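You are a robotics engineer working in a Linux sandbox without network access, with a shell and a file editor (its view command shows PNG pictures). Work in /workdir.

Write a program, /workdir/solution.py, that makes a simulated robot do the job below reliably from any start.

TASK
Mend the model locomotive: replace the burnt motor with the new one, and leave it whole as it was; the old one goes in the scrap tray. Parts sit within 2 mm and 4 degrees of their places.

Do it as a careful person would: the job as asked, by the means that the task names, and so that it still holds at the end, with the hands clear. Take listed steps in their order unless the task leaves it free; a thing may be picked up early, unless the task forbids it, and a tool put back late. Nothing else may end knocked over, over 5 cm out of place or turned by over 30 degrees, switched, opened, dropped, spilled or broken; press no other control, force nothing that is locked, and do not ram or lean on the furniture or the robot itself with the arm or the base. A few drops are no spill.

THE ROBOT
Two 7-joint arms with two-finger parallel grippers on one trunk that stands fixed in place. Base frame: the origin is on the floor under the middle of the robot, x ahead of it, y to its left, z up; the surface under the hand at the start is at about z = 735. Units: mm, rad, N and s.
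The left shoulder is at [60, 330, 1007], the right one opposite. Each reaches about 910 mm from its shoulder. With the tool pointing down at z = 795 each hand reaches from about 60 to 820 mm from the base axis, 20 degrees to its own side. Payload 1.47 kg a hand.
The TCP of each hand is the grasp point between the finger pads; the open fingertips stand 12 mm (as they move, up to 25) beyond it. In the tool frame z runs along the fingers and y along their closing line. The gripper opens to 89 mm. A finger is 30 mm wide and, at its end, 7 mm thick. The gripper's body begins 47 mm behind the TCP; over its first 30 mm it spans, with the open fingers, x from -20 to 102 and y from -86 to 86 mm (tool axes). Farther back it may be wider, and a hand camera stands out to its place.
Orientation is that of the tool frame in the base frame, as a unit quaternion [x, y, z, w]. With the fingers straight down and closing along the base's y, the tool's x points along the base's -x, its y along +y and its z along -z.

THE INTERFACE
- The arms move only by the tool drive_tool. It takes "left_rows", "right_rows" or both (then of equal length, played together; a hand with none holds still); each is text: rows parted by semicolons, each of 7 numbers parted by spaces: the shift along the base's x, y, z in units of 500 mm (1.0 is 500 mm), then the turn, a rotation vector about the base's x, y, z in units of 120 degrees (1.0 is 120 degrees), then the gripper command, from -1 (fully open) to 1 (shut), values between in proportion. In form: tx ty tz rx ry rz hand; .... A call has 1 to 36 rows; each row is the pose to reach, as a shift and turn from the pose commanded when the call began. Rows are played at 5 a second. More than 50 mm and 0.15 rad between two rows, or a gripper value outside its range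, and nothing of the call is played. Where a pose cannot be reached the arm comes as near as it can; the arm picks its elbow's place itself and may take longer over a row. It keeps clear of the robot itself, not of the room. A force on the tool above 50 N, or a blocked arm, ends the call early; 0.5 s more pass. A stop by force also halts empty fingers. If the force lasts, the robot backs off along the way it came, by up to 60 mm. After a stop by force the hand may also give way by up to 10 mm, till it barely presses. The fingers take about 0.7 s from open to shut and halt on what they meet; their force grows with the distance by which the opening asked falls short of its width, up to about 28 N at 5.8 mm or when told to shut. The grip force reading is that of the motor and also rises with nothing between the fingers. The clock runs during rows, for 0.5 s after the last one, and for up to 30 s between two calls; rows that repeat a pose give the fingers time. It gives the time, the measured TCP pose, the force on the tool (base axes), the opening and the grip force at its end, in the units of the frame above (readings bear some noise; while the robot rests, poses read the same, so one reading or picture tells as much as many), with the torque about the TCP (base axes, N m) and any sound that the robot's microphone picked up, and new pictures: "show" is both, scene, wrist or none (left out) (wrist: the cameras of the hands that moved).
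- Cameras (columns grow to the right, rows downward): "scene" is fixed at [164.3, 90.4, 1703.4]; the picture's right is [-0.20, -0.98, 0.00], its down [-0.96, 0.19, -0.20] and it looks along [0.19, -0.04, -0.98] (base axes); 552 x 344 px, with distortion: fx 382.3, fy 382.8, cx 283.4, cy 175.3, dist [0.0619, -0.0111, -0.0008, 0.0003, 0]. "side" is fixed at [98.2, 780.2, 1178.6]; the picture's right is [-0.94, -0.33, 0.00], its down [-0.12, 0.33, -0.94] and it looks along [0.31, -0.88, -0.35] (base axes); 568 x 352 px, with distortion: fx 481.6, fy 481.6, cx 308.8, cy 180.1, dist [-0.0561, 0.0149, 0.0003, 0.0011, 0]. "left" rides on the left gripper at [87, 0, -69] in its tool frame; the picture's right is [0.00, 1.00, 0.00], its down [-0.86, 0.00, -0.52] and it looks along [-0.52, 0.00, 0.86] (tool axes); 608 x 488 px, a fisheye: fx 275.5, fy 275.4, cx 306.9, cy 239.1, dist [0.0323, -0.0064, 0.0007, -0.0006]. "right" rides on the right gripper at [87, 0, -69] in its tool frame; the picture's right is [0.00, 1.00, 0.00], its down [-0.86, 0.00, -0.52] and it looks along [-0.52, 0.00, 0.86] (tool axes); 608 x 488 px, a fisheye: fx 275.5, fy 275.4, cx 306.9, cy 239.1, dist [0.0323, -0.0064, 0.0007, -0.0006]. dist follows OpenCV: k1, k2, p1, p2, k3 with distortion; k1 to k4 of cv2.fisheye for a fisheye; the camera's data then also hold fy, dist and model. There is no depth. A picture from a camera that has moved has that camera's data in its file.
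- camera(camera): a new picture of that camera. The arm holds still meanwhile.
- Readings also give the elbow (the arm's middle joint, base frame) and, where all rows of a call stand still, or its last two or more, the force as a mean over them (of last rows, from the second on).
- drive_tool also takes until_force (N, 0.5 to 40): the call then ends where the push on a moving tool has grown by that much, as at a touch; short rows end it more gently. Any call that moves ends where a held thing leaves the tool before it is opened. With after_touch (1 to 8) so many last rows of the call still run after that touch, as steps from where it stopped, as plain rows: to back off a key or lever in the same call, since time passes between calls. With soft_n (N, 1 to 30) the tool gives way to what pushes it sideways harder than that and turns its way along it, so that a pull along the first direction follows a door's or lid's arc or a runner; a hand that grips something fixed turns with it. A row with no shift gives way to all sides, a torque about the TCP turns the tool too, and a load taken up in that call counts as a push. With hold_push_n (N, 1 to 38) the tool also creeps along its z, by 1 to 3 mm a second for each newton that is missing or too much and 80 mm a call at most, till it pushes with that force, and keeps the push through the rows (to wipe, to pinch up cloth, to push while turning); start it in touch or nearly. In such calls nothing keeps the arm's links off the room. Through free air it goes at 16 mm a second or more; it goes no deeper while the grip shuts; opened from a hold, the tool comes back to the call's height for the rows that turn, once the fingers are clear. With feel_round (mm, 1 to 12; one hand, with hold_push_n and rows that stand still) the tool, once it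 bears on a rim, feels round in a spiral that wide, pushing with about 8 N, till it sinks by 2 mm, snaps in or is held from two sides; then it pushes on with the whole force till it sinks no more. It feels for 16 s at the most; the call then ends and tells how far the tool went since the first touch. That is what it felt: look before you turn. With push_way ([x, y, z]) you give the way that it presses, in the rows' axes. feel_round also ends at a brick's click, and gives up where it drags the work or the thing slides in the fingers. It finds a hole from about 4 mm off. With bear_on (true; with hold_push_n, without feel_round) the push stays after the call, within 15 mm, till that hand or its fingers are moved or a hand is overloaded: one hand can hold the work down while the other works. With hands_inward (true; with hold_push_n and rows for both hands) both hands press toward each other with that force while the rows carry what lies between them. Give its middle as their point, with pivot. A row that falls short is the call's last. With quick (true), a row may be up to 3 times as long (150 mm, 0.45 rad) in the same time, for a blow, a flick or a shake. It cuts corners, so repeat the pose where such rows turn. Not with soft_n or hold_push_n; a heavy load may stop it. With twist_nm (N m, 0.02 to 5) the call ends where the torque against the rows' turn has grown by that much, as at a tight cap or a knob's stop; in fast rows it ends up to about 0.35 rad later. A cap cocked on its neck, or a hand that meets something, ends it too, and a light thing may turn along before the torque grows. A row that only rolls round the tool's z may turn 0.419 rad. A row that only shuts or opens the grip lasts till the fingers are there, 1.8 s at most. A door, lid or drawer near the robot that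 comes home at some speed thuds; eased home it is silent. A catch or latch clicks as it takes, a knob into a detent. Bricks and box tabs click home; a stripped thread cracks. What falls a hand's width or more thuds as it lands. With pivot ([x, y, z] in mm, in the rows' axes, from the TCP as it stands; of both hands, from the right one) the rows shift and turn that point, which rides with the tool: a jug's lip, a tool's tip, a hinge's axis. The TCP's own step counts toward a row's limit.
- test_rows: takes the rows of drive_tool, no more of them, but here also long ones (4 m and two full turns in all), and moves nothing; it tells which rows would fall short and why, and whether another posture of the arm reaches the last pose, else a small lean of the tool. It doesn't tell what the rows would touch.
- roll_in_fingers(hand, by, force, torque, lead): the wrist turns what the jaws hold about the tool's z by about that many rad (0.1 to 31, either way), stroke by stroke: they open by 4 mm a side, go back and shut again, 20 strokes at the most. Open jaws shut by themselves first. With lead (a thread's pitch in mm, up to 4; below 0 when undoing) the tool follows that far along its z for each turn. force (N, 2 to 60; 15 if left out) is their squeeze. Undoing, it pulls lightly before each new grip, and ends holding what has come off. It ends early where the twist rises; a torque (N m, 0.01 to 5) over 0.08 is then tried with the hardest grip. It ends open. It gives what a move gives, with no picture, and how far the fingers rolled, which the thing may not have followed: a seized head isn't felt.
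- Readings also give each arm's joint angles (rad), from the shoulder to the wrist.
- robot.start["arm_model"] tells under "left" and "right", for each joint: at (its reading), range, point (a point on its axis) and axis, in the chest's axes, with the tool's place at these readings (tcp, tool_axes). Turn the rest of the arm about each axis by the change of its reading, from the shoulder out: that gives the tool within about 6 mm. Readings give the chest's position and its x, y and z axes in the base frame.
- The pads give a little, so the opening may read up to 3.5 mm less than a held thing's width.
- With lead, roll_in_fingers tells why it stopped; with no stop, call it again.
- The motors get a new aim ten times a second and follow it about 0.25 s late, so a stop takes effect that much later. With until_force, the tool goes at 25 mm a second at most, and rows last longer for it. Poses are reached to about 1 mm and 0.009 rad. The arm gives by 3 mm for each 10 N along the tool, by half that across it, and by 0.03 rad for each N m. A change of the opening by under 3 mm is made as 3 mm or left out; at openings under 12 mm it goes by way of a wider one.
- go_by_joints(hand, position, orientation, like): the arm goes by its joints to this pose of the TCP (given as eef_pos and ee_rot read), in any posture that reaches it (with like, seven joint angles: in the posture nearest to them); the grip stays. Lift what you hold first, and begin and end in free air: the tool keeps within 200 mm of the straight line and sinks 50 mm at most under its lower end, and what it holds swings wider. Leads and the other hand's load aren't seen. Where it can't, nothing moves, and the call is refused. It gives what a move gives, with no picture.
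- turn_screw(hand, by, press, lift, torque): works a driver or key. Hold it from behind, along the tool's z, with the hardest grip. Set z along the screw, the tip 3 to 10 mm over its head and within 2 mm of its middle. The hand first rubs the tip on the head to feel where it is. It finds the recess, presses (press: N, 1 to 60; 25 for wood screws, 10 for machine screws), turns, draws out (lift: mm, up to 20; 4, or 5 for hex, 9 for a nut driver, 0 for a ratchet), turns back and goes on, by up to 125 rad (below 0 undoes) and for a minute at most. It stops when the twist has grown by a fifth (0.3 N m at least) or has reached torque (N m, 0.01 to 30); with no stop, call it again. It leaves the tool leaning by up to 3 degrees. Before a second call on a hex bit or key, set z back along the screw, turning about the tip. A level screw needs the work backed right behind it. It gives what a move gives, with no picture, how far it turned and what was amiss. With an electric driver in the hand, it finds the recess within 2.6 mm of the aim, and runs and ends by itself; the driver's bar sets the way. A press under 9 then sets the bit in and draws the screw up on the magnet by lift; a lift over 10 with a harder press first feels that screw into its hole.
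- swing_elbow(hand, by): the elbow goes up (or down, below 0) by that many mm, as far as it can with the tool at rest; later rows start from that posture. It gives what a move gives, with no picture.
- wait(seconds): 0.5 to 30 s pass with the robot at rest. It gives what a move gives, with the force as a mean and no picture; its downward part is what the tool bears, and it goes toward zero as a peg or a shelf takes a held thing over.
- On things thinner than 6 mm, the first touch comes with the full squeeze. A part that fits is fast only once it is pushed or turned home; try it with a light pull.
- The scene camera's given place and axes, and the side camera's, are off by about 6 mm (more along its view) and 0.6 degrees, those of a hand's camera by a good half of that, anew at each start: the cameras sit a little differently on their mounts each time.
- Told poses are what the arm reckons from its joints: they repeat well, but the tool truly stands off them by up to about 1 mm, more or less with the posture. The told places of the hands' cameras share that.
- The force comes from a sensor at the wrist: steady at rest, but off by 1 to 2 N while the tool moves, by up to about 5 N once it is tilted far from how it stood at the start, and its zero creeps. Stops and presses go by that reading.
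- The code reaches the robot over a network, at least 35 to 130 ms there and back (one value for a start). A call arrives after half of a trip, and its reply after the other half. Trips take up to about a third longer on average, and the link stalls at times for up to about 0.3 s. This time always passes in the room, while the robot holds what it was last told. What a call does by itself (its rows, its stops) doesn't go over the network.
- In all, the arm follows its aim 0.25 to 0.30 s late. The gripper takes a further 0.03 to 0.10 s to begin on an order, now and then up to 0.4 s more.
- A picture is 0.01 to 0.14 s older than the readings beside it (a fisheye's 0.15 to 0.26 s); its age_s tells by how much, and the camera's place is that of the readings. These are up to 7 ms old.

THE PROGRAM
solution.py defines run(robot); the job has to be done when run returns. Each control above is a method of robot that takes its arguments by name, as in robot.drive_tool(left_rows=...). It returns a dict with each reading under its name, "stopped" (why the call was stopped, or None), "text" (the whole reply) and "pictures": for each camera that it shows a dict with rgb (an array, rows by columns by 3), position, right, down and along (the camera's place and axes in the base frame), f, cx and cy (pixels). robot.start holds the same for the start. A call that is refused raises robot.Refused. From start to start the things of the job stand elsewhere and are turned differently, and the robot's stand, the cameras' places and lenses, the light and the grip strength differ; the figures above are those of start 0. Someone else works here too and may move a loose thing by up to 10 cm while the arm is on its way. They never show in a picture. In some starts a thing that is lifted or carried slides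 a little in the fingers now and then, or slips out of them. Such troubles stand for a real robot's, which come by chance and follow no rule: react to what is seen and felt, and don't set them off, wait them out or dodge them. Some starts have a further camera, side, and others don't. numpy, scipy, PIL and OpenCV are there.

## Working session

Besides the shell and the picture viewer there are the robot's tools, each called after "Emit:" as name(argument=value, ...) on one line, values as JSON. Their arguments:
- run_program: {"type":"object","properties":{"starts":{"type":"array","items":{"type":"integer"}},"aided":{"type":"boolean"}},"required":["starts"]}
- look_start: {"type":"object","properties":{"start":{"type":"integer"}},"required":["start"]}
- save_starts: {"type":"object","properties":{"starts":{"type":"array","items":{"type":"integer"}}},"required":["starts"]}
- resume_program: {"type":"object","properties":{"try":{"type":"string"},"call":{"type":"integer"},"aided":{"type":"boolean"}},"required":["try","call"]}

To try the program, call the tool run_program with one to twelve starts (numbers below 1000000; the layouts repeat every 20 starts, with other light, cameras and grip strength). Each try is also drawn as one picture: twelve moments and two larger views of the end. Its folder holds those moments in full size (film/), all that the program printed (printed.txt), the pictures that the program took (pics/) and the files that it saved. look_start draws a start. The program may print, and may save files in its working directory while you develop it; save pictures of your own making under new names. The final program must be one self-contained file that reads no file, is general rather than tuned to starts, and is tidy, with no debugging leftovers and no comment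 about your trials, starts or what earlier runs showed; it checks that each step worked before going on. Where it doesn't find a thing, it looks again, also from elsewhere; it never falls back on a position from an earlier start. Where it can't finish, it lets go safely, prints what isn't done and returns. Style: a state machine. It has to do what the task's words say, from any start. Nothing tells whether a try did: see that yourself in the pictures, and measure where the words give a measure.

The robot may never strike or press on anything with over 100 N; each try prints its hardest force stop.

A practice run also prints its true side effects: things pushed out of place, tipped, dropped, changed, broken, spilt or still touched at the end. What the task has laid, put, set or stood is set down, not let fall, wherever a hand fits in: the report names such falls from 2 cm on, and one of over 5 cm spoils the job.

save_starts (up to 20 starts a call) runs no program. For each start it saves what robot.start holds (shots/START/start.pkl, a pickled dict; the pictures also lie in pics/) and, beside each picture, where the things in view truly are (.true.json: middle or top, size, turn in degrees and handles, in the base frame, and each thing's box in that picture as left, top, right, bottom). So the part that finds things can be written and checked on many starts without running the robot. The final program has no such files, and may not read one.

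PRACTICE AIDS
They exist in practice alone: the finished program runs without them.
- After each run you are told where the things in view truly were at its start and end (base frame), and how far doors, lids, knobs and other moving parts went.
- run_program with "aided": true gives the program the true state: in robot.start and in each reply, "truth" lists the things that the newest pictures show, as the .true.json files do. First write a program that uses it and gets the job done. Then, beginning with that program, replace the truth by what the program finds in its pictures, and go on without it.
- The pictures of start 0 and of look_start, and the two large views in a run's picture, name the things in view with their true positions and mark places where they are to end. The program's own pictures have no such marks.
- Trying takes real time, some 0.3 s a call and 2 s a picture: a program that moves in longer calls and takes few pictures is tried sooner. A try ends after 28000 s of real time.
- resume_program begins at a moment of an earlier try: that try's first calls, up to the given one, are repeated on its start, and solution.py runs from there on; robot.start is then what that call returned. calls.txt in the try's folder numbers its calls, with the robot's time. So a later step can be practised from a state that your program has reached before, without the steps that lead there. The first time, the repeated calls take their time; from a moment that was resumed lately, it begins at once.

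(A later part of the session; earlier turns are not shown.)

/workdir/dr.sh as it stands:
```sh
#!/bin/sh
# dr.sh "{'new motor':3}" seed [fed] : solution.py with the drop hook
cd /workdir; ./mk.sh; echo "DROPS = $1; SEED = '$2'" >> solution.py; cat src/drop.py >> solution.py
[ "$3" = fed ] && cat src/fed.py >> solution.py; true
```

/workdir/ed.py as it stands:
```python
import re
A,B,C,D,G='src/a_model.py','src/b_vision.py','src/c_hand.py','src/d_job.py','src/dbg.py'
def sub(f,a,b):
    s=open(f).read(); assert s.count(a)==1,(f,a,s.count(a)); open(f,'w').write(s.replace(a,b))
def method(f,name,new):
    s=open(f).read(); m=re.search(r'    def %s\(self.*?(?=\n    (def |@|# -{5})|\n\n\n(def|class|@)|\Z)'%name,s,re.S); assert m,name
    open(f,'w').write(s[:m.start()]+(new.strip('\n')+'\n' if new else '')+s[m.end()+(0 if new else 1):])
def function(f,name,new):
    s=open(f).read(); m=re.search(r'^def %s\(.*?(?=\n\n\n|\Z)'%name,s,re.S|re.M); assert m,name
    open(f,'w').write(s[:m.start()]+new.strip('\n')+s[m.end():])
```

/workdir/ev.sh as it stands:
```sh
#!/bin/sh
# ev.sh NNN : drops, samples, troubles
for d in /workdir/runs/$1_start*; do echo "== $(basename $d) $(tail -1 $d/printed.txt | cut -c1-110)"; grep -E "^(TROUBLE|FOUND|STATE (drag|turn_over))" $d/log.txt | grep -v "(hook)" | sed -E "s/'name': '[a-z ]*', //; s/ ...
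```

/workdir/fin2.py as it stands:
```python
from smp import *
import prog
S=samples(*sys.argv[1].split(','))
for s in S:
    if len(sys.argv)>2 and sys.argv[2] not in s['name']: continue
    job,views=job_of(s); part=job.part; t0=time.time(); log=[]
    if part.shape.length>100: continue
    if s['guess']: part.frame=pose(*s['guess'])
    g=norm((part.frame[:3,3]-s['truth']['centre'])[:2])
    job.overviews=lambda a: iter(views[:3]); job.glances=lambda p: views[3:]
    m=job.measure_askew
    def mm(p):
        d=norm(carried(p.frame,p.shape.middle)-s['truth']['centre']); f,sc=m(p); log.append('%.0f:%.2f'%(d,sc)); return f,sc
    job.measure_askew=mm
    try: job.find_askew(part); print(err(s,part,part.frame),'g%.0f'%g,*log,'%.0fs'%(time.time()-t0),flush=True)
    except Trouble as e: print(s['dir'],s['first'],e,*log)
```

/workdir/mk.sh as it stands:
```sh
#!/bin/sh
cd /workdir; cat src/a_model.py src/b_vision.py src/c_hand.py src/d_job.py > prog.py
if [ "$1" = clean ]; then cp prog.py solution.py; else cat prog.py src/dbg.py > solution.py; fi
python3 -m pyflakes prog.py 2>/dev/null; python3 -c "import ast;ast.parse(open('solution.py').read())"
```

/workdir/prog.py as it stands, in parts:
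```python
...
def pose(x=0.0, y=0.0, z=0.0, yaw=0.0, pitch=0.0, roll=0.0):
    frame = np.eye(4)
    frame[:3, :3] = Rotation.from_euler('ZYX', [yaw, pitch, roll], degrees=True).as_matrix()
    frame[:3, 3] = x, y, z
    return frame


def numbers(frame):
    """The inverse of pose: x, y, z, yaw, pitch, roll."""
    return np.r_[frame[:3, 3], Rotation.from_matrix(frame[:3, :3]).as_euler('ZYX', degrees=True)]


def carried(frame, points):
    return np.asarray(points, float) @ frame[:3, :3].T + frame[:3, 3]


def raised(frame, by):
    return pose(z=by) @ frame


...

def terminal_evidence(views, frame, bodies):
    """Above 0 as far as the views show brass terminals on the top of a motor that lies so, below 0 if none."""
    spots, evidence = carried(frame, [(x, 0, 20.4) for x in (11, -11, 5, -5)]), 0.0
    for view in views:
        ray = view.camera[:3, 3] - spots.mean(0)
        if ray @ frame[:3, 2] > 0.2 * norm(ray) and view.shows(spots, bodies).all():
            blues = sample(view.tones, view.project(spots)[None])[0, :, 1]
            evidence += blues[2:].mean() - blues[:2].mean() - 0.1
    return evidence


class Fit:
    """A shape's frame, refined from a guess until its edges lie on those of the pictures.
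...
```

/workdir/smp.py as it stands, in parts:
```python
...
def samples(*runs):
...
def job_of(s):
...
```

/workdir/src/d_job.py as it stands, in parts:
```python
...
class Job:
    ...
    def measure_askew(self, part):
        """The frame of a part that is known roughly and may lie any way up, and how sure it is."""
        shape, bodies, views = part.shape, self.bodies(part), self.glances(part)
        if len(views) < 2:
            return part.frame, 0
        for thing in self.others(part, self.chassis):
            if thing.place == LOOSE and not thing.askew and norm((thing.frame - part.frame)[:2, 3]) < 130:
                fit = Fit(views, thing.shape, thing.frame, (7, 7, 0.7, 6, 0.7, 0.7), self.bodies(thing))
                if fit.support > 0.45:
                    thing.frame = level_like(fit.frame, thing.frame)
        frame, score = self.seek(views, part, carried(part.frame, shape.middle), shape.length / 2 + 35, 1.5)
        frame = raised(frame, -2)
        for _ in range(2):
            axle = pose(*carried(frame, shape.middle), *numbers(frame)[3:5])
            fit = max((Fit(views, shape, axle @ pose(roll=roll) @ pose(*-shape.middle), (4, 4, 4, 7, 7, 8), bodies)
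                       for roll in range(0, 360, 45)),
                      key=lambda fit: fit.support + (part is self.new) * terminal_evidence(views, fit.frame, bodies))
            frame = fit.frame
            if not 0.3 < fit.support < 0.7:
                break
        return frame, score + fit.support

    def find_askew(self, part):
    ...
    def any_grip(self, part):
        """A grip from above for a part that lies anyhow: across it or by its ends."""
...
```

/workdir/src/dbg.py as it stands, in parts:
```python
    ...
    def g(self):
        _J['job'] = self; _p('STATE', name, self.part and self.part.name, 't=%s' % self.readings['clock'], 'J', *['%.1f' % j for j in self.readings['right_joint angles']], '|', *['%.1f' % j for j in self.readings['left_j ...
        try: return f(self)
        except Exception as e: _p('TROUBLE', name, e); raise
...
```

View /workdir/m.png

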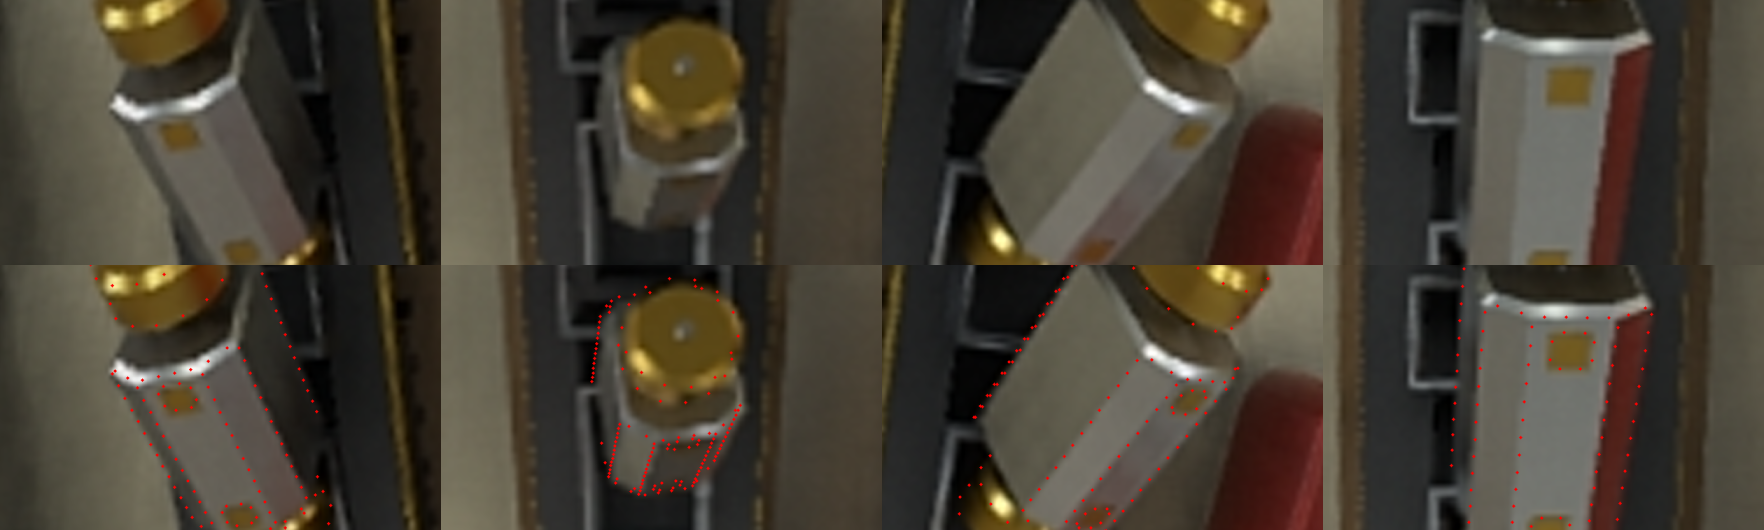

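```bash
cd /workdir && python3 - <<'E'
from ed import *
sub(D,"""        frame = raised(frame, -2)
        for _ in range(2):
            axle = pose(*carried(frame, shape.middle), *numbers(frame)[3:5])
            fit = max((Fit(views, shape, axle @ pose(roll=roll) @ pose(*-shape.middle), (4, 4, 4, 7, 7, 8), bodies)
                       for roll in range(0, 360, 45)),
                      key=lambda fit: fit.support + (part is self.new) * terminal_evidence(views, fit.frame, bodies))
            frame = fit.frame
            if not 0.3 < fit.support < 0.7:
                break
        return frame, score + fit.support
""","""        frame, fits = raised(frame, -2), []
        for first in (0, 22):
            axle = pose(*carried(frame, shape.middle), *numbers(frame)[3:5])
            fits += [Fit(views, shape, axle @ pose(roll=roll) @ pose(*-shape.middle), (4, 4, 4, 7, 7, 8), bodies)
                     for roll in range(first, 360, 45)]
            fit = max(fits, key=lambda fit: fit.support + (part is self.new) * terminals(views, fit.frame, bodies))
            frame = fit.frame
            if not 0.3 < fit.support < 0.7:
                break
        return frame, score + fit.support
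""")
sub(B,"def terminal_evidence(","def terminals(")
E
./mk.sh; sed -i 's/if part.shape.length>100: continue/pass/' fin2.py; cat > t21.py <<'E'
from smp import *
for s in samples('036'):
    if '66' in s['dir'] and s['first']==39:
        job,views=job_of(s); part=job.part
        job.glances=lambda p: views[11:15]
        part.frame=pose(446,33,776,80,25)
        f,sc=job.measure_askew(part); print(numbers(f).round(1),sc)
        part.frame=f
        t=time.time(); g=job.any_grip(part); print(numbers(g.frame).round(1),g.width,g.opening,g.overlap,time.time()-t)
E
python3 t21.py; grep -n -A45 "STATE turn_over decoder" runs/036_start67/log.txt | cut -c1-200 | head -42; ./dr.sh "{'shell':2,'weight':2,'burnt motor':1}" b
```

```text
[448.   31.3 778.   83.   34.6 -16.1] 1.153414499489859
[446.6  41.1 801.4 -97.    0.    0. ] 19.530131695859787 39.53013169585979 -2.6806449445540466 0.23056888580322266
214:STATE turn_over decoder t=227.9 J 0.8 0.5 -0.2 2.0 0.2 0.7 2.3 | -0.5 0.4 -0.3 1.9 0.8 1.8 -2.5 mount 
215-    130 r n6 [ 491.7  -25.   863.5 -285.4   -0.2    0.1] e [-0.3 -0.3 -0.1 -0.   0.1  0.1] F [ 0.2  0.  -0.2] T [0.02, 0.02, 0.02] w 8.0 L-0.3 
216-    131 r n10 [ 395.9   78.4  862.7 -270.1  -27.7    0.1] e [-0.8  0.  -0.6 -0.   0.3  0.1] F [-0.3 -0.1  0.1] T [-0.01, -0.03, 0.02] w 8.0 L-0.3 
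217-    132 l n8 [401.  210.5 902.3  89.9  62.3  -0.1] e [ 0.5  0.2  0.1 -0.1  0.  -0.2] F [-0.4 -0.3 -0.2] T [-0.02, 0.02, -0.01] w 34.0 L-0.2 
218-    133 l n14 [401.3 210.4 902.6 180.1   0.1  62.3] e [-0.3  0.3  0.1 -0.   0.  -0. ] F [-0.5 -0.2 -0.1] T [-0.02, 0.01, 0.01] w 34.0 L-0.1 
219-    134 l n14 [401.3 156.5 874.8 180.    0.2  62.3] e [-0.2  0.3 -0.5 -0.2  0.1 -0. ] F [-0.5 -0.3 -0.2] T [-0.02, 0.0, 0.02] w 34.0 L-0.2  until_force
220-    135 l n3 [401.3 156.6 874.7 180.2  -0.4  62.4] e [ 0.  -0.1  0.   0.6 -0.1  0.2] F [-0.9 -0.4 -0.2] T [0.19, 0.05, 0.1] w 20.0 L-0.2 
221-    136 r n3 [ 396.2   78.4  863.2 -270.1  -27.8    0. ] e [ 0.   0.   0.1  0.   0.  -0. ] F [-0.3  0.1  0.1] T [-0.02, -0.05, 0.02] w 22.0 L-0.3 
222-    137 r n5 [ 396.    55.3  907.2 -270.1  -27.8    0. ] e [ 0.1  0.2 -0.3 -0.   0.  -0. ] F [-0.3 -0.2 -0.3] T [0.04, -0.04, 0.02] w 36.8 L-0.2 
223-    138 l n14 [401.  156.6 874.8 270.7 -62.3  -0.8] e [-0.  -0.3 -0.   0.1  0.1 -0.1] F [-0.3 -0.4 -0.3] T [-0.03, 0.01, -0.01] w 20.0 L-0.3 
224-    139 r n14 [ 400.4   78.   865.  -270.1  -27.8    0. ] e [ 0.5  0.6  0.3  0.  -0.2  0.1] F [-0.1  0.   0. ] T [0.01, -0.02, 0.03] w 36.8 L-0.4  until_force
225-    140 r n3 [ 400.9   77.7  865.3 -270.3  -27.8    0.1] e [-0.1 -0.5  0.4 -0.2 -0.  -0. ] F [ 1.5 -0.3  0.3] T [0.02, -0.07, -0.03] w 19.2 L-0.4 
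226-    141 l n3 [401.1 156.9 875.  270.5 -62.3  -0.9] e [ 0.3  0.8  0.3  0.   0.  -0. ] F [-0.4 -0.5 -0.4] T [-0.04, 0.0, 0.01] w 34.0 L-0.4 
227-    142 l n4 [401.4 210.4 903.1 270.6 -62.2  -0.8] e [ 0.1 -0.1  0.4  0.   0.1  0.1] F [-0.6 -0.3 -0.3] T [-0.05, -0.01, 0.03] w 34.0 L-0.3 
228-    143 l n26 [401.5 209.9 902.9  89.4  61.8  -0.4] e [-0.1 -0.1 -0.5 -0.3 -0.5 -0.1] F [-0.5 -0.3 -0.2] T [-0.03, 0.01, 0.01] w 34.0 L-0.2 
229-    144 l n8 [451.4 450.7 943.8  89.8  62.4  -0. ] e [ 0.6 -0.   0.4 -0.1  0.4  0.1] F [-0.3 -0.4 -0.3] T [-0.03, 0.01, 0.0] w 44.8 L-0.3 
230-STATE carry decoder t=265.3 J 0.8 0.2 0.1 2.2 0.8 0.5 1.7 | -0.5 0.4 -0.3 1.9 0.8 1.8 -2.6 mount 
231-    145 r n13 [ 518.7  -62.5  851.2 -270.2    0.2   -0. ] e [-0.1 -0.8  0.6 -0.1  0.2 -0. ] F [-0.2  0.2 -0.3] T [-0.01, -0.04, 0.02] w 19.2 L-0.3 
232-    146 r n1 [ 517.5  -62.6  841.1 -270.2    0.     0. ] e [-0.2  0.4 -0.6 -0.1  0.   0. ] F [-0.1 -0.1  0. ] T [0.03, -0.02, 0.02] w 19.2 L-0.2 
233-    147 r n8 [ 517.3  -61.9  801.7 -270.2    0.     0. ] e [ 0.5  0.6  0.  -0.1  0.   0. ] F [-0.3  0.2 -0.1] T [-0.01, -0.06, 0.02] w 19.2 L-0.3  until_force
234-STATE set_down decoder t=271.7 J 0.7 0.4 -0.2 2.0 0.1 0.7 2.0 | -0.5 0.4 -0.3 1.9 0.8 1.8 -2.6 mount 
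235-    148 r n1 [ 518.7  -62.6  801.4 -269.7    0.     0. ] e [-0.2 -0.8 -0.3  0.4  0.   0. ] F [ 0.   0.2 -0.3] T [-0.01, -0.01, 0.02] w 19.2 L-0.3 
236-    149 r n1 [ 517.2  -61.8  802.9 -270.2    0.     0. ] e [ 0.6  0.7  1.2 -0.1  0.   0. ] F [ 0.   0.1 -0.1] T [0.0, 0.0, 0.02] w 19.2 L-0.3  until_force
237-    150 r n34 [ 518.1  -61.9  780.3 -270.2    0.     0. ] e [-0.1 -0.9 11.4  0.   0.   0. ] F [-0.1  0.1 -0.1] T [0.01, -0.04, 0.02] w 19.2 L-0.3 stopped in row 24 (right hand): the force on the t
238-    151 r n3 [ 517.1  -62.3  780.3 -270.2    0.     0. ] e [-0.4  1.   0.   0.   0.   0. ] F [ 0.   0.1 -0.3] T [0.0, -0.01, 0.02] w 30.0 L-0.3 
239-    152 r n3 [ 517.2  -61.8  806.3 -270.2    0.     0. ] e [ 0.5 -0.1  0.   0.   0.   0. ] F [-0.1  0.1 -0.2] T [-0.01, -0.03, 0.02] w 30.0 L-0.4 
240-STATE choose decoder t=281.4 J 0.7 0.4 -0.2 2.0 0.1 0.7 2.0 | -0.5 0.4 -0.3 1.9 0.8 1.8 -2.6 mount 
241-STATE search decoder t=281.4 J 0.7 0.4 -0.2 2.0 0.1 0.7 2.0 | -0.5 0.4 -0.3 1.9 0.8 1.8 -2.6 mount 
242-    153 r n13 [ 516.7  -62.4  999.4 -270.2    0.     0. ] e [-0.6  0.5  0.2  0.   0.   0. ] F [ 0.   0.  -0.5] T [0.01, -0.01, 0.02] w 30.0 L-0.4 
243-    154 r n6 [ 432.4   64.8  999.  -270.3    0.2   -0. ] e [-0.3 -1.4 -0.2 -0.3  0.2 -0. ] F [ 0.1 -0.3  0. ] T [0.05, 0.0, 0.02] w 30.0 L-0.4 
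244-    155 r n4 [ 432.    65.2  998.9 -270.2    0.     0. ] e [ 0.4  0.4 -0.1  0.2 -0.2  0. ] F [-0.1 -0.2  0.2] T [0.05, -0.03, 0.02] w 30.0 L-0.4  show
245-  TRUTH new[395, -47, 754] y45.0 t0 bridge[450, 115, 780] y-90.0 t0 decoder[517, -57, 753] y-90.0 t0 shell[298, 72, 765] y-90.0 t0 chassis[450, 115, 770] y-90.0 t0 tray[335, 280, 756] y-90.0 t0
246-    156 r n5 [ 380.6  185.1  999.3 -270.2    0.     0. ] e [-0.   0.5  0.1 -0.1  0.   0. ] F [-0.2 -0.2 -0.4] T [0.04, -0.04, 0.03] w 30.0 L-0.4 
247-    157 r n4 [ 380.6  185.4  999.4 -270.2    0.     0. ] e [0.3 0.  0.1 0.  0.  0. ] F [-0.2 -0.2 -0.3] T [0.05, -0.05, 0.02] w 30.0 L-0.5  show
248-  TRUTH new[395, -47, 754] y45.0 t0 bridge[450, 115, 780] y-90.0 t0 decoder[517, -57, 753] y-90.0 t0 shell[298, 72, 765] y-90.0 t0 burnt[450, 115, 775] y-90.0 t0 chassis[450, 115, 770] y-90.0 t0 t
249-    158 r n8 [ 360.9  -35.8  999.4 -270.3   -0.2    0. ] e [-1.  -0.   0.2 -0.3 -0.2  0. ] F [0.  0.1 0.1] T [0.0, -0.02, 0.02] w 30.0 L-0.5 
250-    159 r n4 [ 360.8  -35.4  999.1 -270.2    0.     0. ] e [ 0.4  0.1 -0.3  0.2  0.2 -0. ] F [-0.2  0.   0.1] T [0.01, -0.04, 0.02] w 30.0 L-0.4  show
251-  TRUTH new[395, -47, 754] y45.0 t0 bridge[450, 115, 780] y-90.0 t0 decoder[517, -57, 753] y-90.0 t0 shell[298, 72, 765] y-90.0 t0 tray[335, 280, 756] y-90.0 t0 chassis[450, 115, 770] y-90.0 t0
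252-    160 r n6 [ 431.9    6.   848.8 -270.2    0.1    0.2] e [ 0.  -0.6 -0.4  0.1  0.1  0.2] F [-0.3 -0.2 -0.2] T [0.04, -0.06, 0.03] w 88.8 L-0.3 
253-    161 r n4 [ 431.6    6.1  849.1 -270.2    0.1    0.1] e [ 0.1  0.3  0.3 -0.  -0.  -0.2] F [ 0.  -0.1 -0.2] T [0.03, -0.02, 0.03] w 88.8 L-0.3  show
254-  TRUTH new[395, -47, 754] y45.0 t0 bridge[450, 115, 780] y-90.0 t0 decoder[517, -57, 753] y-90.0 t0 shell[298, 72, 765] y-90.0 t0 chassis[450, 115, 770] y-90.0 t0 tray[335, 280, 756] y-90.0 t0
255-    162 r n5 [ 521.3  -85.2  849.2 -270.5   -0.    -0.2] e [-0.7 -0.4  0.  -0.2 -0.  -0.2] F [-0.3 -0.1 -0.3] T [0.01, -0.05, 0.02] w 88.8 L-0.3 
```

Emit:
run_program(starts=[68,69,70,71], aided=true)

```text
start 68: the program ran to its end; ended at 1126 s after 634 calls; force stops 0; side effects: none; picture: runs/037_start68/film.png
truly, at the start (base frame, mm): new motor middle [475.0, -118.0, 754.0], turned -59.0 degrees; locomotive shell middle [400.0, -85.0, 790.0], turned -90.0 degrees; scrap tray top [285.0, 80.0, 748.0], turned -90.0 degrees; scrap tray middle [285.0, 80.0, 756.0], turned -90.0 degrees; locomotive chassis middle [400.0, -85.0, 770.0], turned -90.0 degrees; locomotive leaflet middle [617.0, -85.0, 877.0], turned -90.0 degrees; cream project board middle [460.0, -85.0, 749.0], turned -90.0 degrees; blue lead middle [490.0, 321.0, 737.0]
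truly, at the end (base frame, mm): new motor middle [400.0, -86.0, 775.0], turned -90.0 degrees; locomotive shell middle [400.0, -86.0, 790.0], turned -90.0 degrees; burnt motor middle [285.0, 80.0, 756.0], turned 90.0 degrees; scrap tray top [285.0, 80.0, 748.0], turned -90.0 degrees; scrap tray middle [285.0, 80.0, 756.0], turned -90.0 degrees; blue lead middle [490.0, 321.0, 737.0]; locomotive chassis middle [400.0, -86.0, 770.0], turned -90.0 degrees; yellow lead middle [575.0, 321.0, 737.0]; blue plug middle [470.0, 474.0, 741.0], turned 180.0 degrees; cream project board middle [460.0, -85.0, 749.0], turned -90.0 degrees; blue plug middle [510.0, 474.0, 741.0], turned -180.0 degrees; yellow plug middle [555.0, 474.0, 741.0], turned -180.0 degrees; yellow plug middle [595.0, 474.0, 741.0], turned 180.0 degrees; locomotive leaflet middle [621.0, -87.0, 877.0], turned -89.0 degrees
carry: the right hand was stopped: the held thing left the tool (hook)
carry: the right hand was stopped: the held thing left the tool (hook)
carry: the right hand was stopped: the held thing left the tool (hook)
carry: the right hand was stopped: the held thing left the tool (hook)
carry: the right hand was stopped: stopped in row 4 (right hand): the held thing left the tool; the commanded pose is now the measured one
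carry: the right hand was stopped: the held thing left the tool (hook)
The locomotive is mended.

start 69: the program ran to its end; ended at 1093 s after 644 calls; force stops 0; side effects: none; picture: runs/037_start69/film.png
truly, at the start (base frame, mm): new motor middle [431.0, -14.0, 754.0], turned 41.0 degrees; locomotive shell middle [500.0, -35.0, 790.0], turned -90.0 degrees; scrap tray top [385.0, 130.0, 748.0], turned -90.0 degrees; locomotive chassis middle [500.0, -35.0, 770.0], turned -90.0 degrees; scrap tray middle [385.0, 130.0, 756.0], turned -90.0 degrees; cream project board middle [560.0, -35.0, 749.0], turned -90.0 degrees; locomotive leaflet middle [717.0, -35.0, 877.0], turned -90.0 degrees; blue lead middle [590.0, 371.0, 737.0]
truly, at the end (base frame, mm): new motor middle [500.0, -35.0, 775.0], turned -89.0 degrees; locomotive shell middle [500.0, -35.0, 790.0], turned -90.0 degrees; burnt motor middle [385.0, 125.0, 756.0], turned 88.0 degrees; scrap tray top [384.0, 125.0, 748.0], turned -91.0 degrees; scrap tray middle [384.0, 125.0, 756.0], turned -91.0 degrees; blue lead middle [590.0, 371.0, 737.0]; locomotive chassis middle [500.0, -35.0, 770.0], turned -90.0 degrees; yellow lead middle [675.0, 371.0, 737.0]; blue plug middle [570.0, 525.0, 741.0], turned -180.0 degrees; cream project board middle [560.0, -35.0, 749.0], turned -90.0 degrees; blue plug middle [610.0, 525.0, 741.0], turned -180.0 degrees; yellow plug middle [655.0, 525.0, 741.0], turned -180.0 degrees; yellow plug middle [695.0, 525.0, 741.0], turned -180.0 degrees; locomotive leaflet middle [717.0, -35.0, 877.0], turned -90.0 degrees
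carry: the right hand was stopped: the held thing left the tool (hook)
carry: the right hand was stopped: the held thing left the tool (hook)
carry: the right hand was stopped: the held thing left the tool (hook)
carry: the right hand was stopped: stopped in row 4 (right hand): the held thing left the tool; the commanded pose is now the measured one
carry: the right hand was stopped: stopped in row 4 (right hand): the held thing left the tool; the commanded pose is now the measured one
carry: the right hand was stopped: the held thing left the tool (hook)
carry: the right hand was stopped: the held thing left the tool (hook)
The locomotive is mended.

start 70: the program ran to its end; ended at 866 s after 488 calls; force stops 0; side effects: none; picture: runs/037_start70/film.png
truly, at the start (base frame, mm): new motor middle [418.0, -178.0, 754.0], turned -132.0 degrees; locomotive shell middle [500.0, 15.0, 790.0], turned -90.0 degrees; scrap tray top [385.0, 180.0, 748.0], turned -90.0 degrees; scrap tray middle [385.0, 180.0, 756.0], turned -90.0 degrees; locomotive chassis middle [500.0, 15.0, 770.0], turned -90.0 degrees; cream project board middle [560.0, 15.0, 749.0], turned -90.0 degrees; locomotive leaflet middle [717.0, 15.0, 877.0], turned -90.0 degrees; blue lead middle [590.0, 421.0, 737.0]; yellow lead middle [675.0, 421.0, 737.0]
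truly, at the end (base frame, mm): new motor middle [499.0, 16.0, 775.0], turned -90.0 degrees; bridge weight middle [415.0, 12.0, 755.0], turned -77.0 degrees; decoder board middle [566.0, -159.0, 753.0], turned -90.0 degrees; locomotive shell middle [455.0, 3.0, 765.0], turned -93.0 degrees; burnt motor middle [386.0, 181.0, 756.0], turned -90.0 degrees; scrap tray top [385.0, 180.0, 748.0], turned -90.0 degrees; blue lead middle [590.0, 421.0, 737.0]; yellow lead middle [675.0, 421.0, 737.0]; scrap tray middle [385.0, 180.0, 756.0], turned -90.0 degrees; blue plug middle [570.0, 575.0, 741.0], turned -180.0 degrees; locomotive chassis middle [499.0, 16.0, 770.0], turned -90.0 degrees; blue plug middle [610.0, 575.0, 741.0], turned -180.0 degrees; yellow plug middle [655.0, 575.0, 741.0], turned -180.0 degrees; locomotive leaflet middle [717.0, 15.0, 877.0], turned -90.0 degrees; cream project board middle [560.0, 15.0, 749.0], turned -90.0 degrees; yellow plug middle [695.0, 575.0, 741.0], turned -180.0 degrees
carry: the right hand was stopped: the held thing left the tool (hook)
carry: the right hand was stopped: the held thing left the tool (hook)
carry: the right hand was stopped: stopped in row 2 (right hand): the held thing left the tool; the commanded pose is now the measured one
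carry: the right hand was stopped: the held thing left the tool (hook)
carry: the right hand was stopped: the held thing left the tool (hook)
set_down: the right hand was stopped: stopped in row 1 (right hand): the held thing left the tool; the commanded pose is now the measured one
recover: the left hand was stopped: stopped in row 1 (right hand): the held thing left the tool; the commanded pose is now the measured one
grip: the fingers did not close on the weight
turn_over: the right hand was stopped: stopped in row 8 (right hand): the held thing left the tool; the commanded pose is now the measured one
Not done: the weight is not in place; the decoder is not in place; the shell is not in place

start 71: the program ran to its end; ended at 1461 s after 720 calls; force stops 0; side effects: none; picture: runs/037_start71/film.png
truly, at the start (base frame, mm): new motor middle [274.0, -115.0, 754.0], turned -126.0 degrees; locomotive shell middle [400.0, -35.0, 790.0], turned -90.0 degrees; scrap tray top [285.0, 130.0, 748.0], turned -90.0 degrees; locomotive leaflet middle [617.0, -35.0, 877.0], turned -90.0 degrees; locomotive chassis middle [400.0, -35.0, 770.0], turned -90.0 degrees; cream project board middle [460.0, -35.0, 749.0], turned -90.0 degrees; scrap tray middle [285.0, 130.0, 756.0], turned -90.0 degrees; blue lead middle [490.0, 371.0, 737.0]; yellow lead middle [575.0, 371.0, 737.0]
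truly, at the end (base frame, mm): new motor middle [400.0, -35.0, 775.0], turned 90.0 degrees; bridge weight middle [400.0, -36.0, 780.0], turned -90.0 degrees; decoder board middle [399.0, -36.0, 792.0], turned -90.0 degrees; locomotive shell middle [481.0, -125.0, 762.0], turned -78.0 degrees; burnt motor middle [285.0, 130.0, 756.0], turned -90.0 degrees; scrap tray top [285.0, 130.0, 748.0], turned -90.0 degrees; blue lead middle [490.0, 371.0, 737.0]; scrap tray middle [285.0, 130.0, 756.0], turned -90.0 degrees; yellow lead middle [575.0, 371.0, 737.0]; blue plug middle [470.0, 525.0, 741.0], turned -180.0 degrees; locomotive chassis middle [399.0, -36.0, 770.0], turned -90.0 degrees; blue plug middle [510.0, 525.0, 741.0], turned -180.0 degrees; yellow plug middle [555.0, 525.0, 741.0], turned -180.0 degrees; locomotive leaflet middle [627.0, -40.0, 877.0], turned -89.0 degrees; cream project board middle [460.0, -35.0, 749.0], turned -90.0 degrees; yellow plug middle [595.0, 525.0, 741.0], turned -180.0 degrees
carry: the right hand was stopped: the held thing left the tool (hook)
drag: the top of the shell is not felt
carry: the right hand was stopped: the held thing left the tool (hook)
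carry: the right hand was stopped: the held thing left the tool (hook)
search: the burnt motor is not to be found
carry: the right hand was stopped: the held thing left the tool (hook)
carry: the right hand was stopped: the held thing left the tool (hook)
search: the shell is not to be found
search: the shell is not to be found
search: the shell is not to be found
search: the shell is not to be found
Not done: the shell is not in place
```

```bash
cd /workdir; ./ev.sh 037 170; grep -E "^DROP" runs/037_start*/log.txt | cut -c10-200 | sed 's/array//; s/log.txt:DROP//'
```

```text
== 037_start68 The locomotive is mended.
FOUND shell at [-71. 115.  -4.] err [-0. -0. -1.] yaw-0 pitch-1 roll+0 tilt 1/0 scores 1.13 v 11 call 78
FOUND weight at [-81. -47. -15.] err [ 0. -1.  1.] yaw-0 pitch+0 roll+89 tilt 89/90 scores 1.49 v 23 call 139
STATE turn_over weight
FOUND weight at [-181.  -61.  -14.] err [-0. -0.  1.] yaw+0 pitch+0 roll+1 tilt 1/0 scores 1.56 v 30 call 187
FOUND burnt motor at [ 29.  42. -17.] err [ 0. -0.  0.] yaw+0 pitch-2 roll-90 tilt 90/90 scores 1.60 v 39 call 237
FOUND burnt motor at [165. 115. -13.] err [ 0. -0. -0.] yaw-1 pitch-0 roll-90 tilt 90/90 scores 1.57 v 47 call 272
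FOUND weight at [-181.  -58.  -14.] err [-0. -0.  1.] yaw+0 pitch+0 roll+0 tilt 0/0 scores 1.56 v 58 call 353
TROUBLE carry the right hand was stopped: stopped in row 4 (right hand): the held thing left the tool; the commanded pose is now the measured one
FOUND weight at [-182.  -88.  -15.] err [-0. -1.  0.] yaw+0 pitch+0 roll+89 tilt 89/90 scores 1.50 v 67 call 381
STATE drag weight
FOUND weight at [-181.  -87.  -15.] err [ 0. -1.  1.] yaw-0 pitch+0 roll+90 tilt 90/90 scores 1.48 v 74 call 402
STATE turn_over weight
FOUND weight at [-180.  -61.  -14.] err [-0. -0.  1.] yaw+0 pitch+0 roll+0 tilt 0/0 scores 1.55 v 81 call 450
FOUND shell at [-70. 111.  -4.] err [-0.  0.  1.] yaw+0 pitch-0 roll+0 tilt 0/0 scores 1.43 v 98 call 562
== 037_start69 The locomotive is mended.
FOUND weight at [-89.  51. -14.] err [ 1. -0.  1.] yaw+0 pitch-1 roll-1 tilt 1/0 scores 1.18 v 20 call 172
FOUND burnt motor at [105.  57. -15.] err [-0. -0.  1.] yaw+0 pitch-1 roll+0 tilt 1/0 scores 1.40 v 29 call 227
TROUBLE carry the right hand was stopped: stopped in row 4 (right hand): the held thing left the tool; the commanded pose is now the measured one
FOUND burnt motor at [100.  56. -17.] err [-0.  1.  1.] yaw+1 pitch+0 roll-90 tilt 90/90 scores 1.47 v 38 call 268
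FOUND burnt motor at [160. 113. -13.] err [-0. -0.  0.] yaw+0 pitch+1 roll-90 tilt 90/90 scores 1.49 v 46 call 304
TROUBLE carry the right hand was stopped: stopped in row 4 (right hand): the held thing left the tool; the commanded pose is now the measured one
FOUND weight at [-92.  50. -14.] err [ 1. -1.  1.] yaw-0 pitch+0 roll-0 tilt 0/0 scores 1.48 v 58 call 386
FOUND weight at [-69.  45. -14.] err [ 1. -0.  1.] yaw+0 pitch-0 roll-1 tilt 1/0 scores 1.55 v 67 call 417
FOUND weight at [-79. 108. -14.] err [ 0. -0.  1.] yaw+0 pitch-0 roll+0 tilt 0/0 scores 1.54 v 74 call 450
FOUND shell at [-157.  -50.   -4.] err [-0.  0.  1.] yaw+0 pitch+0 roll+0 tilt 0/0 scores 0.56 0.59 1.43 v 89 call 569
== 037_start70 Not done: the weight is not in place; the decoder is not in place; the shell is not in place
FOUND shell at [-16.  70.  -4.] err [ 1. -1.  1.] yaw+0 pitch+0 roll-0 tilt 0/0 scores 1.49 v 11 call 84
TROUBLE carry the right hand was stopped: stopped in row 2 (right hand): the held thing left the tool; the commanded pose is now the measured one
FOUND burnt motor at [ 27.  48. -17.] err [ 0. -0.  1.] yaw+0 pitch-2 roll-90 tilt 90/90 scores 1.36 v 32 call 222
STATE drag burnt motor
FOUND burnt motor at [ 86.  48. -17.] err [ 1. -0.  1.] yaw-0 pitch-2 roll-91 tilt 91/90 scores 1.51 v 39 call 243
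STATE drag burnt motor
FOUND burnt motor at [111.  47. -17.] err [ 0. -0.  0.] yaw-1 pitch-7 roll-90 tilt 90/90 scores 1.36 v 46 call 264
STATE drag burnt motor
FOUND burnt motor at [164.  33. -17.] err [0. 0. 0.] yaw-1 pitch+1 roll-90 tilt 90/90 scores 1.61 v 53 call 284
FOUND burnt motor at [165. 114. -13.] err [ 0. -0.  0.] yaw-0 pitch-0 roll-91 tilt 91/90 scores 1.59 v 60 call 319
FOUND weight at [-17.  94. -15.] err [ 0. -1.  1.] yaw-0 pitch+0 roll+89 tilt 89/90 scores 1.45 v 72 call 401
TROUBLE set_down the right hand was stopped: stopped in row 1 (right hand): the held thing left the tool; the commanded pose is now the measured one
TROUBLE recover the left hand was stopped: stopped in row 1 (right hand): the held thing left the tool; the commanded pose is now the measured one
FOUND weight at [ -1. 124. -15.] err [ 1. -1.  1.] yaw-0 pitch+0 roll+89 tilt 89/90 scores 18 1.39 v 80 call 445
TROUBLE grip the fingers did not close on the weight
FOUND weight at [-38. 175. -15.] err [ 0. -0.  1.] yaw-0 pitch+0 roll+90 tilt 90/90 scores 1.49 v 92 call 470
STATE turn_over weight
TROUBLE turn_over the right hand was stopped: stopped in row 8 (right hand): the held thing left the tool; the commanded pose is now the measured one
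== 037_start71 Not done: the shell is not in place
FOUND shell at [ 0. -0. 24.] err [-13.   1.  22.] yaw-13 pitch+22 roll-179 tilt 158/0 scores 0.82 0.78 0.50 0.52 v 11 call 109
STATE drag shell
TROUBLE drag the top of the shell is not felt
FOUND weight at [  5. -49. -13.] err [-0. -0.  1.] yaw-0 pitch+0 roll-0 tilt 0/0 scores 17 1.53 v 40 call 232
FOUND burnt motor at [ 62. 160. -16.] err [101.  43.   1.] yaw+1 pitch+0 roll+0 tilt 0/90 scores 0.63 0.63 0.73 0.76 v 53 call 312
TROUBLE search the burnt motor is not to be found
FOUND burnt motor at [ 62. 160. -16.] err [-0. -0.  0.] yaw-0 pitch-1 roll-91 tilt 91/90 scores 0.47 1.54 v 73 call 337
FOUND burnt motor at [167. 113. -12.] err [-1.  0. -1.] yaw+0 pitch-1 roll-90 tilt 90/90 scores 1.60 v 84 call 370
FOUND weight at [  4. -52. -13.] err [-1. -0.  0.] yaw+0 pitch+0 roll+0 tilt 0/0 scores 15 16 1.48 v 95 call 467
FOUND shell at [-90. -82.  -6.] err [-64.  50.   3.] yaw-12 pitch+0 roll+0 tilt 0/89 scores 0.54 0.71 0.65 0.58 v 118 call 603
TROUBLE search the shell is not to be found
FOUND shell at [-90. -82.  -6.] err [-64.  50.   3.] yaw-12 pitch+0 roll+0 tilt 0/89 scores 0.50 0.54 0.49 00 v 138 call 639
TROUBLE search the shell is not to be found
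FOUND shell at [-90. -82.  -6.] err [-64.  50.   3.] yaw-12 pitch+0 roll+0 tilt 0/89 scores 0.61 0.54 0.46 0.52 v 154 call 680
TROUBLE search the shell is not to be found
FOUND shell at [-90. -82.  -6.] err [-64.  50.   3.] yaw-12 pitch+0 roll+0 tilt 0/89 scores 0.61 0.59 0.55 00 v 172 call 714
TROUBLE search the shell is not to be found
start68/ shell loose at (([-70.6, 115.1,  -3.6]), 'yaw', -90.0, 'tilt', 0) call 60
start68/ weight loose at (([-80.8, -46.9, -14.6]), 'yaw', -100.0, 'tilt', 90) call 120
start68/ burnt motor scrapped at (([ 29.3,  41.8, -16.6]), 'yaw', -90.0, 'tilt', 90) call 218
start68/ weight home at (([-181.3,  -58.2,  -13.6]), 'yaw', -93.0, 'tilt', 0) call 333
start68/ shell home at (([-70.5, 110.5,  -3.6]), 'yaw', -90.0, 'tilt', 0) call 544
start69/ shell loose at (([-0.4,  0.8, 23.3]), 'yaw', -90.0, 'tilt', 0) call 67
start69/ weight loose at (([-89.2,  51.1, -13.7]), 'yaw', -92.0, 'tilt', 0) call 153
start69/ burnt motor scrapped at (([104.7,  57.5, -14.7]), 'yaw', -90.0, 'tilt', 0) call 208
start69/ weight home at (([-68.7,  44.7, -13.7]), 'yaw', -80.0, 'tilt', 0) call 398
start69/ shell home at (([-156.6,  -49.8,   -3.7]), 'yaw', -88.0, 'tilt', 0) call 534
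start70/ shell loose at (([-15.7,  70.4,  -3.8]), 'yaw', -89.0, 'tilt', 0) call 66
start70/ weight loose at (([ 0.7,  0.5, 11.2]), 'yaw', -90.0, 'tilt', 0) call 134
start70/ burnt motor scrapped at (([ 27.2,  47.8, -16.8]), 'yaw', -68.0, 'tilt', 90) call 203
start70/ weight home at (([-17. ,  93.6, -14.8]), 'yaw', -82.0, 'tilt', 90) call 382
start71/ shell loose at (([ 0.1, -0.4, 23.7]), 'yaw', -89.0, 'tilt', 0) call 64
start71/ weight loose at (([  4.8, -48.6, -13.3]), 'yaw', -106.0, 'tilt', 0) call 201
start71/ burnt motor scrapped at (([ 57.2,  73.9, -16.3]), 'yaw', -90.0, 'tilt', 90) call 268
start71/ weight home at (([  4.5, -52. , -13.3]), 'yaw', -115.0, 'tilt', 0) call 432
start71/ shell home at (([-90. , -81.6,  -6.3]), 'yaw', -78.0, 'tilt', 89) call 555
```

```bash
cd /workdir && L=runs/037_start70/log.txt; n=$(grep -n "FOUND weight" $L | head -1 | cut -d: -f1); sed -n "$n,\$p" $L | grep -vE "FIT|SPOT|SAMPLE|show$" | sed -E 's/ e \[[^]]*\]//; s/ T \[[^]]*\]//; s/ J .*//; s/TRUTH.*(bridge[^t]*t[0-9]*).*/TRUTH \1/' | cut -c1-170 | awk '!/TRUTH/ || $0!=p {print} /TRUTH/{p=$0}' | head -120
```

```text
FOUND weight at [-17.  94. -15.] err [ 0. -1.  1.] yaw-0 pitch+0 roll+89 tilt 89/90 scores 1.45 v 72 call 401
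STATE grip weight t=704.1
    402 r n13 [ 410.2   -0.5  803.6 -172.2    0.3    0.1] F [ 0.  -0.3 -0.1] w 88.8 L0.6 
    403 r n1 [ 410.2   -1.4  803.7 -172.2   -0.2   -0. ] F [-0.1 -0.6  0.3] w 88.8 L0.4 
    404 r n5 [ 410.    -1.4  783.3 -172.3   -0.2   -0. ] F [-0.2 -0.6  0.2] w 88.8 L0.3  until_force
    405 r n2 [ 410.5   -1.5  783.7 -172.3    0.3    0.1] F [-0.1 -0.2  0.1] w 88.8 L0.3 
    406 r n7 [ 409.6   -2.4  761.2 -171.9   -0.2   -0. ] F [-0.1 -0.1  0.2] w 88.8 L0.5  until_force
    407 r n3 [ 409.7   -2.4  761.5 -171.7   -0.3   -0. ] F [ 0.1 -0.4  0.3] w 82.1 L0.5 
    408 r n3 [ 410.4   -1.4  762.5 -171.7   -0.3   -0. ] F [ 0.1 -0.1 -1. ] w 82.1 L0.4 
    409 r n3 [ 410.5   -1.5  764.3 -171.7   -0.3   -0. ] F [-0.3 -0.4 -1.2] w 82.1 L0.5 
    410 r n3 [ 410.5   -1.6  765.8 -171.7   -0.3   -0. ] F [-0.1 -0.5 -1. ] w 82.1 L0.5 
STATE carry weight t=723.1
    411 r n3 [ 409.9   -2.2  810.7 -171.7   -0.3   -0. ] F [-0.1 -0.3 -1. ] w 82.1 L0.5 
    412 r n4 [ 378.3  -38.7  808.3 -180.3    0.3   -0. ] F [ 0.1 -0.1 -1. ] w 82.1 L0.6 
    413 r n1 [ 377.2  -38.8  809.4 -180.3   -0.3    0. ] F [-0.2 -0.3 -0.8] w 82.1 L0.6 
    414 r n6 [ 377.8  -38.4  782.3 -179.9    0.2    0.1] F [-0.2 -0.3 -1.1] w 82.1 L0.4  until_force
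STATE set_down weight t=728.5
    415 r n1 [ 377.9  -38.4  782.1 -180.3    0.2    0.1] F [-0.5 -0.5 -1. ] w 82.1 L0.5 
    416 r n1 [ 380.9  -39.1  790.2 -180.1    0.3   -0.1] F [ 0.  -2.4 10.5] w 14.3 L0.5 stopped in row 1 (right hand): the held thing left the tool; the commanded pose is
TROUBLE set_down the right hand was stopped: stopped in row 1 (right hand): the held thing left the tool; the commanded pose is now the measured one
STATE recover weight t=730.8
    417 l n1 [500.5 350.4 943.7  89.6  62.1  -0.1] F [-0.1  0.9  0.8] w 44.8 L0.8 stopped in row 1 (right hand): the held thing left the tool; the commanded pose is now t
TROUBLE recover the left hand was stopped: stopped in row 1 (right hand): the held thing left the tool; the commanded pose is now the measured one
STATE recover weight t=731.1
    418 l n1 [500.6 350.4 943.6  89.6  62.1  -0.1] F [0.1 1.  0.6] w 44.8 L0.6 
    419 r n3 [ 378.4  -39.1  818.7 -180.1   -0.1   -0.2] F [-0.1 -0.5  0.1] w 0.0 L0.7 
STATE survey weight t=733.1
    420 r n13 [ 378.3  -39.2  999.3 -180.1   -0.1   -0.2] F [-0.3 -0.5 -0.2] w 0.0 L0.7 
    421 r n13 [ 479.7  -33.6  998.8 -270.1   -0.2    0. ] F [-0.2 -0.5 -0.2] w 0.0 L0.8 
  TRUTH bridge[376, 15, 754] y-85.0 t90
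STATE choose weight t=741.2
STATE search weight t=741.2
    423 r n1 [ 479.3  -34.8  998.9 -270.1   -0.2    0. ] F [ 0.  -0.4  0. ] w 0.0 L0.7 
    425 r n5 [ 429.9   86.3  997.8 -270.2    0.3   -0. ] F [-0.6 -0.6 -0.3] w 0.0 L0.9 
    427 r n8 [ 409.2 -133.2  999.  -270.2    0.2   -0.1] F [-0.4 -0.3 -0.2] w 0.0 L0.8 
    429 r n10 [ 277.4   69.7  830.2 -263.4   -0.2   -0.1] F [-0.6 -0.1  0.1] w 88.8 L0.8 
    431 r n5 [ 377.7   -8.   831.5 -263.2    0.1    0.4] F [ 0.3 -0.2  0.2] w 88.8 L0.6 
    433 r n5 [ 456.4   91.7  830.7 -262.7    0.2    0. ] F [-0.3 -0.1  0.2] w 88.8 L0.6 
    435 r n4 [ 362.3  120.3  830.6 -263.4    0.1   -0.2] F [ 0.  -0.6  0. ] w 88.3 L0.9 
    437 r n1 [ 362.1  120.7  839.3 -263.2    0.    -0.2] F [-0.1 -0.4  0.4] w 88.3 L0.8 
    438 r n4 [ 282.    72.2  839.1 -265.7   -0.3   -0. ] F [ 0.1  0.2 -0.2] w 88.8 L0.9 
    440 r n5 [ 378.1  -10.3  839.7 -265.4    0.3   -0.2] F [-0.1  0.   0. ] w 88.8 L0.8 
    442 r n5 [ 461.3   86.3  838.9 -265.5    0.1    0.3] F [-0.5 -0.4  0.2] w 88.8 L0.7 
    444 r n4 [ 367.9  119.4  838.9 -265.5    0.1    0.1] F [-0.2 -0.2  0. ] w 88.8 L0.9 
FOUND weight at [ -1. 124. -15.] err [ 1. -1.  1.] yaw-0 pitch+0 roll+89 tilt 89/90 scores 1.08 1.39 v 80 call 445
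STATE grip weight t=787.2
    446 r n4 [ 385.5   10.3  817.7 -265.4    0.    -0.2] F [-0.3  0.  -0.1] w 26.5 L0.8 
    447 r n1 [ 385.6   10.8  816.6 -265.4    0.1   -0.1] F [-0.5  0.   0.3] w 26.5 L0.7 
    448 r n3 [ 385.5   11.1  802.8 -265.4    0.1   -0.1] F [-0.5 -0.3  0.3] w 26.5 L0.7  until_force
    449 r n2 [ 385.1   10.9  802.5 -265.4   -0.     0.3] F [-0.6 -0.2  0.3] w 26.5 L0.7 
    450 r n9 [ 385.2   10.5  771.3 -265.4    0.1   -0.1] F [-0.1 -0.4  0. ] w 26.5 L0.8  until_force
    451 r n3 [ 385.2   10.5  771.3 -265.4    0.1   -0.1] F [-0.1 -0.2  0.1] w 0.0 L0.7 
TROUBLE grip the fingers did not close on the weight
STATE recover weight t=801.0
    452 l n1 [500.6 350.7 943.6  89.6  62.1  -0.1] F [0.4 1.  0.7] w 44.8 L0.7 
    453 r n3 [ 385.1   10.5  807.  -265.4    0.1   -0.1] F [-0.4 -0.3  0. ] w 0.0 L1.0 
STATE survey weight t=803.1
    454 r n13 [ 385.9   10.1  998.8 -265.4    0.    -0.2] F [-0.4 -0.4  0.4] w 0.0 L0.6 
    455 r n4 [ 479.7  -33.8  998.3 -270.4    0.1    0.2] F [-0.5 -0.3  0.3] w 0.0 L0.9 
  TRUTH bridge[325, -22, 754] y-82.0 t90
STATE choose weight t=809.1
STATE search weight t=809.1
    457 r n1 [ 479.3  -34.2  998.8 -269.8   -0.3   -0.3] F [-0.4 -0.3  0. ] w 0.0 L0.9 
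    459 r n5 [ 430.9   84.7  998.7 -270.2    0.2    0.2] F [ 0.5 -0.9  0.6] w 0.0 L0.9 
    461 r n8 [ 408.8 -134.1  998.  -270.2   -0.2   -0.3] F [-0.2 -0.4 -0.3] w 0.0 L0.7 
    463 r n10 [ 225.8   28.8  837.5 -261.2    0.1    0.1] F [-0.5  0.   0.2] w 88.8 L0.9 
    465 r n5 [ 329.2  -47.2  836.6 -260.8   -0.     0.2] F [-0.3 -0.3 -0.1] w 88.8 L0.6 
    467 r n5 [ 404.8   56.9  835.6 -260.8    0.1    0.2] F [-0.3 -0.3  0.1] w 88.8 L0.6 
    469 r n4 [ 308.7   81.3  837.  -261.2    0.1   -0.1] F [ 0.4 -0.4  0. ] w 88.8 L1.1 
FOUND weight at [-38. 175. -15.] err [ 0. -0.  1.] yaw-0 pitch+0 roll+90 tilt 90/90 scores 1.49 v 92 call 470
STATE grip weight t=832.6
    471 r n4 [ 334.2  -24.8  817.4 -261.6   -0.4   -0.1] F [ 0.  -0.1 -0.2] w 25.7 L0.9 
    472 r n1 [ 334.5  -24.8  816.3 -262.1    0.2    0.1] F [-0.6 -0.2  0.1] w 25.7 L0.7 
    473 r n5 [ 334.7  -25.1  795.  -262.1    0.2    0.1] F [ 0.1 -0.6  0.4] w 25.7 L0.7  until_force
    474 r n2 [ 334.5  -25.5  795.1 -262.1   -0.2   -0.1] F [-0.5 -0.2  0.2] w 25.7 L0.8 
    475 r n7 [ 334.3  -25.3  771.9 -262.1   -0.2   -0.1] F [-0.5 -0.5  0.4] w 25.7 L0.8  until_force
    476 r n3 [ 334.2  -24.8  771.9 -262.1    0.2    0. ] F [-0.3 -0.3  0.3] w 5.9 L0.9 
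    477 r n3 [ 333.8  -25.1  773.  -262.1    0.2    0.1] F [-0.4 -0.6 -1. ] w 5.9 L0.7 
    478 r n3 [ 333.7  -24.8  774.6 -262.1    0.2    0.1] F [-0.2 -0.4 -0.9] w 5.9 L0.8 
    479 r n3 [ 334.   -25.1  776.3 -262.1    0.2    0.1] F [-0.4 -0.4 -1. ] w 5.9 L0.9 
STATE carry weight t=851.5
STATE turn_over weight t=851.5
    480 r n7 [ 334.   -24.6  868.3 -262.3    0.1   -0.1] F [ 0.1 -0.4 -1.3] w 5.9 L0.6 
    481 r n9 [ 436.     0.   868.3 -268.8  -23.1   -0.2] F [-0.3 -0.2  0.4] w 0.0 L0.8 stopped in row 8 (right hand): the held thing left the tool; the commanded pose is 
TROUBLE turn_over the right hand was stopped: stopped in row 8 (right hand): the held thing left the tool; the commanded pose is now the measured one
STATE recover weight t=855.8
    482 l n1 [500.6 350.7 943.6  89.6  62.1  -0.1] F [0.  0.8 0.8] w 44.8 L0.8 
    483 r n3 [ 436.1   -0.3  902.9 -268.8  -23.    -0.2] F [-0.5 -0.3 -0.1] w 0.0 L0.8 
STATE survey weight t=857.7
    484 r n7 [ 436.3   -0.5  999.1 -268.8  -23.    -0.2] F [-0.5 -0.3  0.4] w 0.0 L0.5 
    485 r n4 [ 479.4  -33.8  998.9 -270.2    0.     0. ] F [ 0.  -0.1 -0.2] w 0.0 L0.6 
  TRUTH bridge[415, 12, 755] y-77.0 t180
STATE choose weight t=862.5
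STATE withdraw weight t=862.5
    487 l n1 [500.6 350.7 943.6  89.6  62.1  -0.1] F [0.3 0.6 0.7] w 44.8 L0.7 
    488 r n3 [ 479.3  -34.1 1079.6 -270.2   -0.    -0.2] F [-0.1 -0.3  0. ] w 0.0 L0.9 
```

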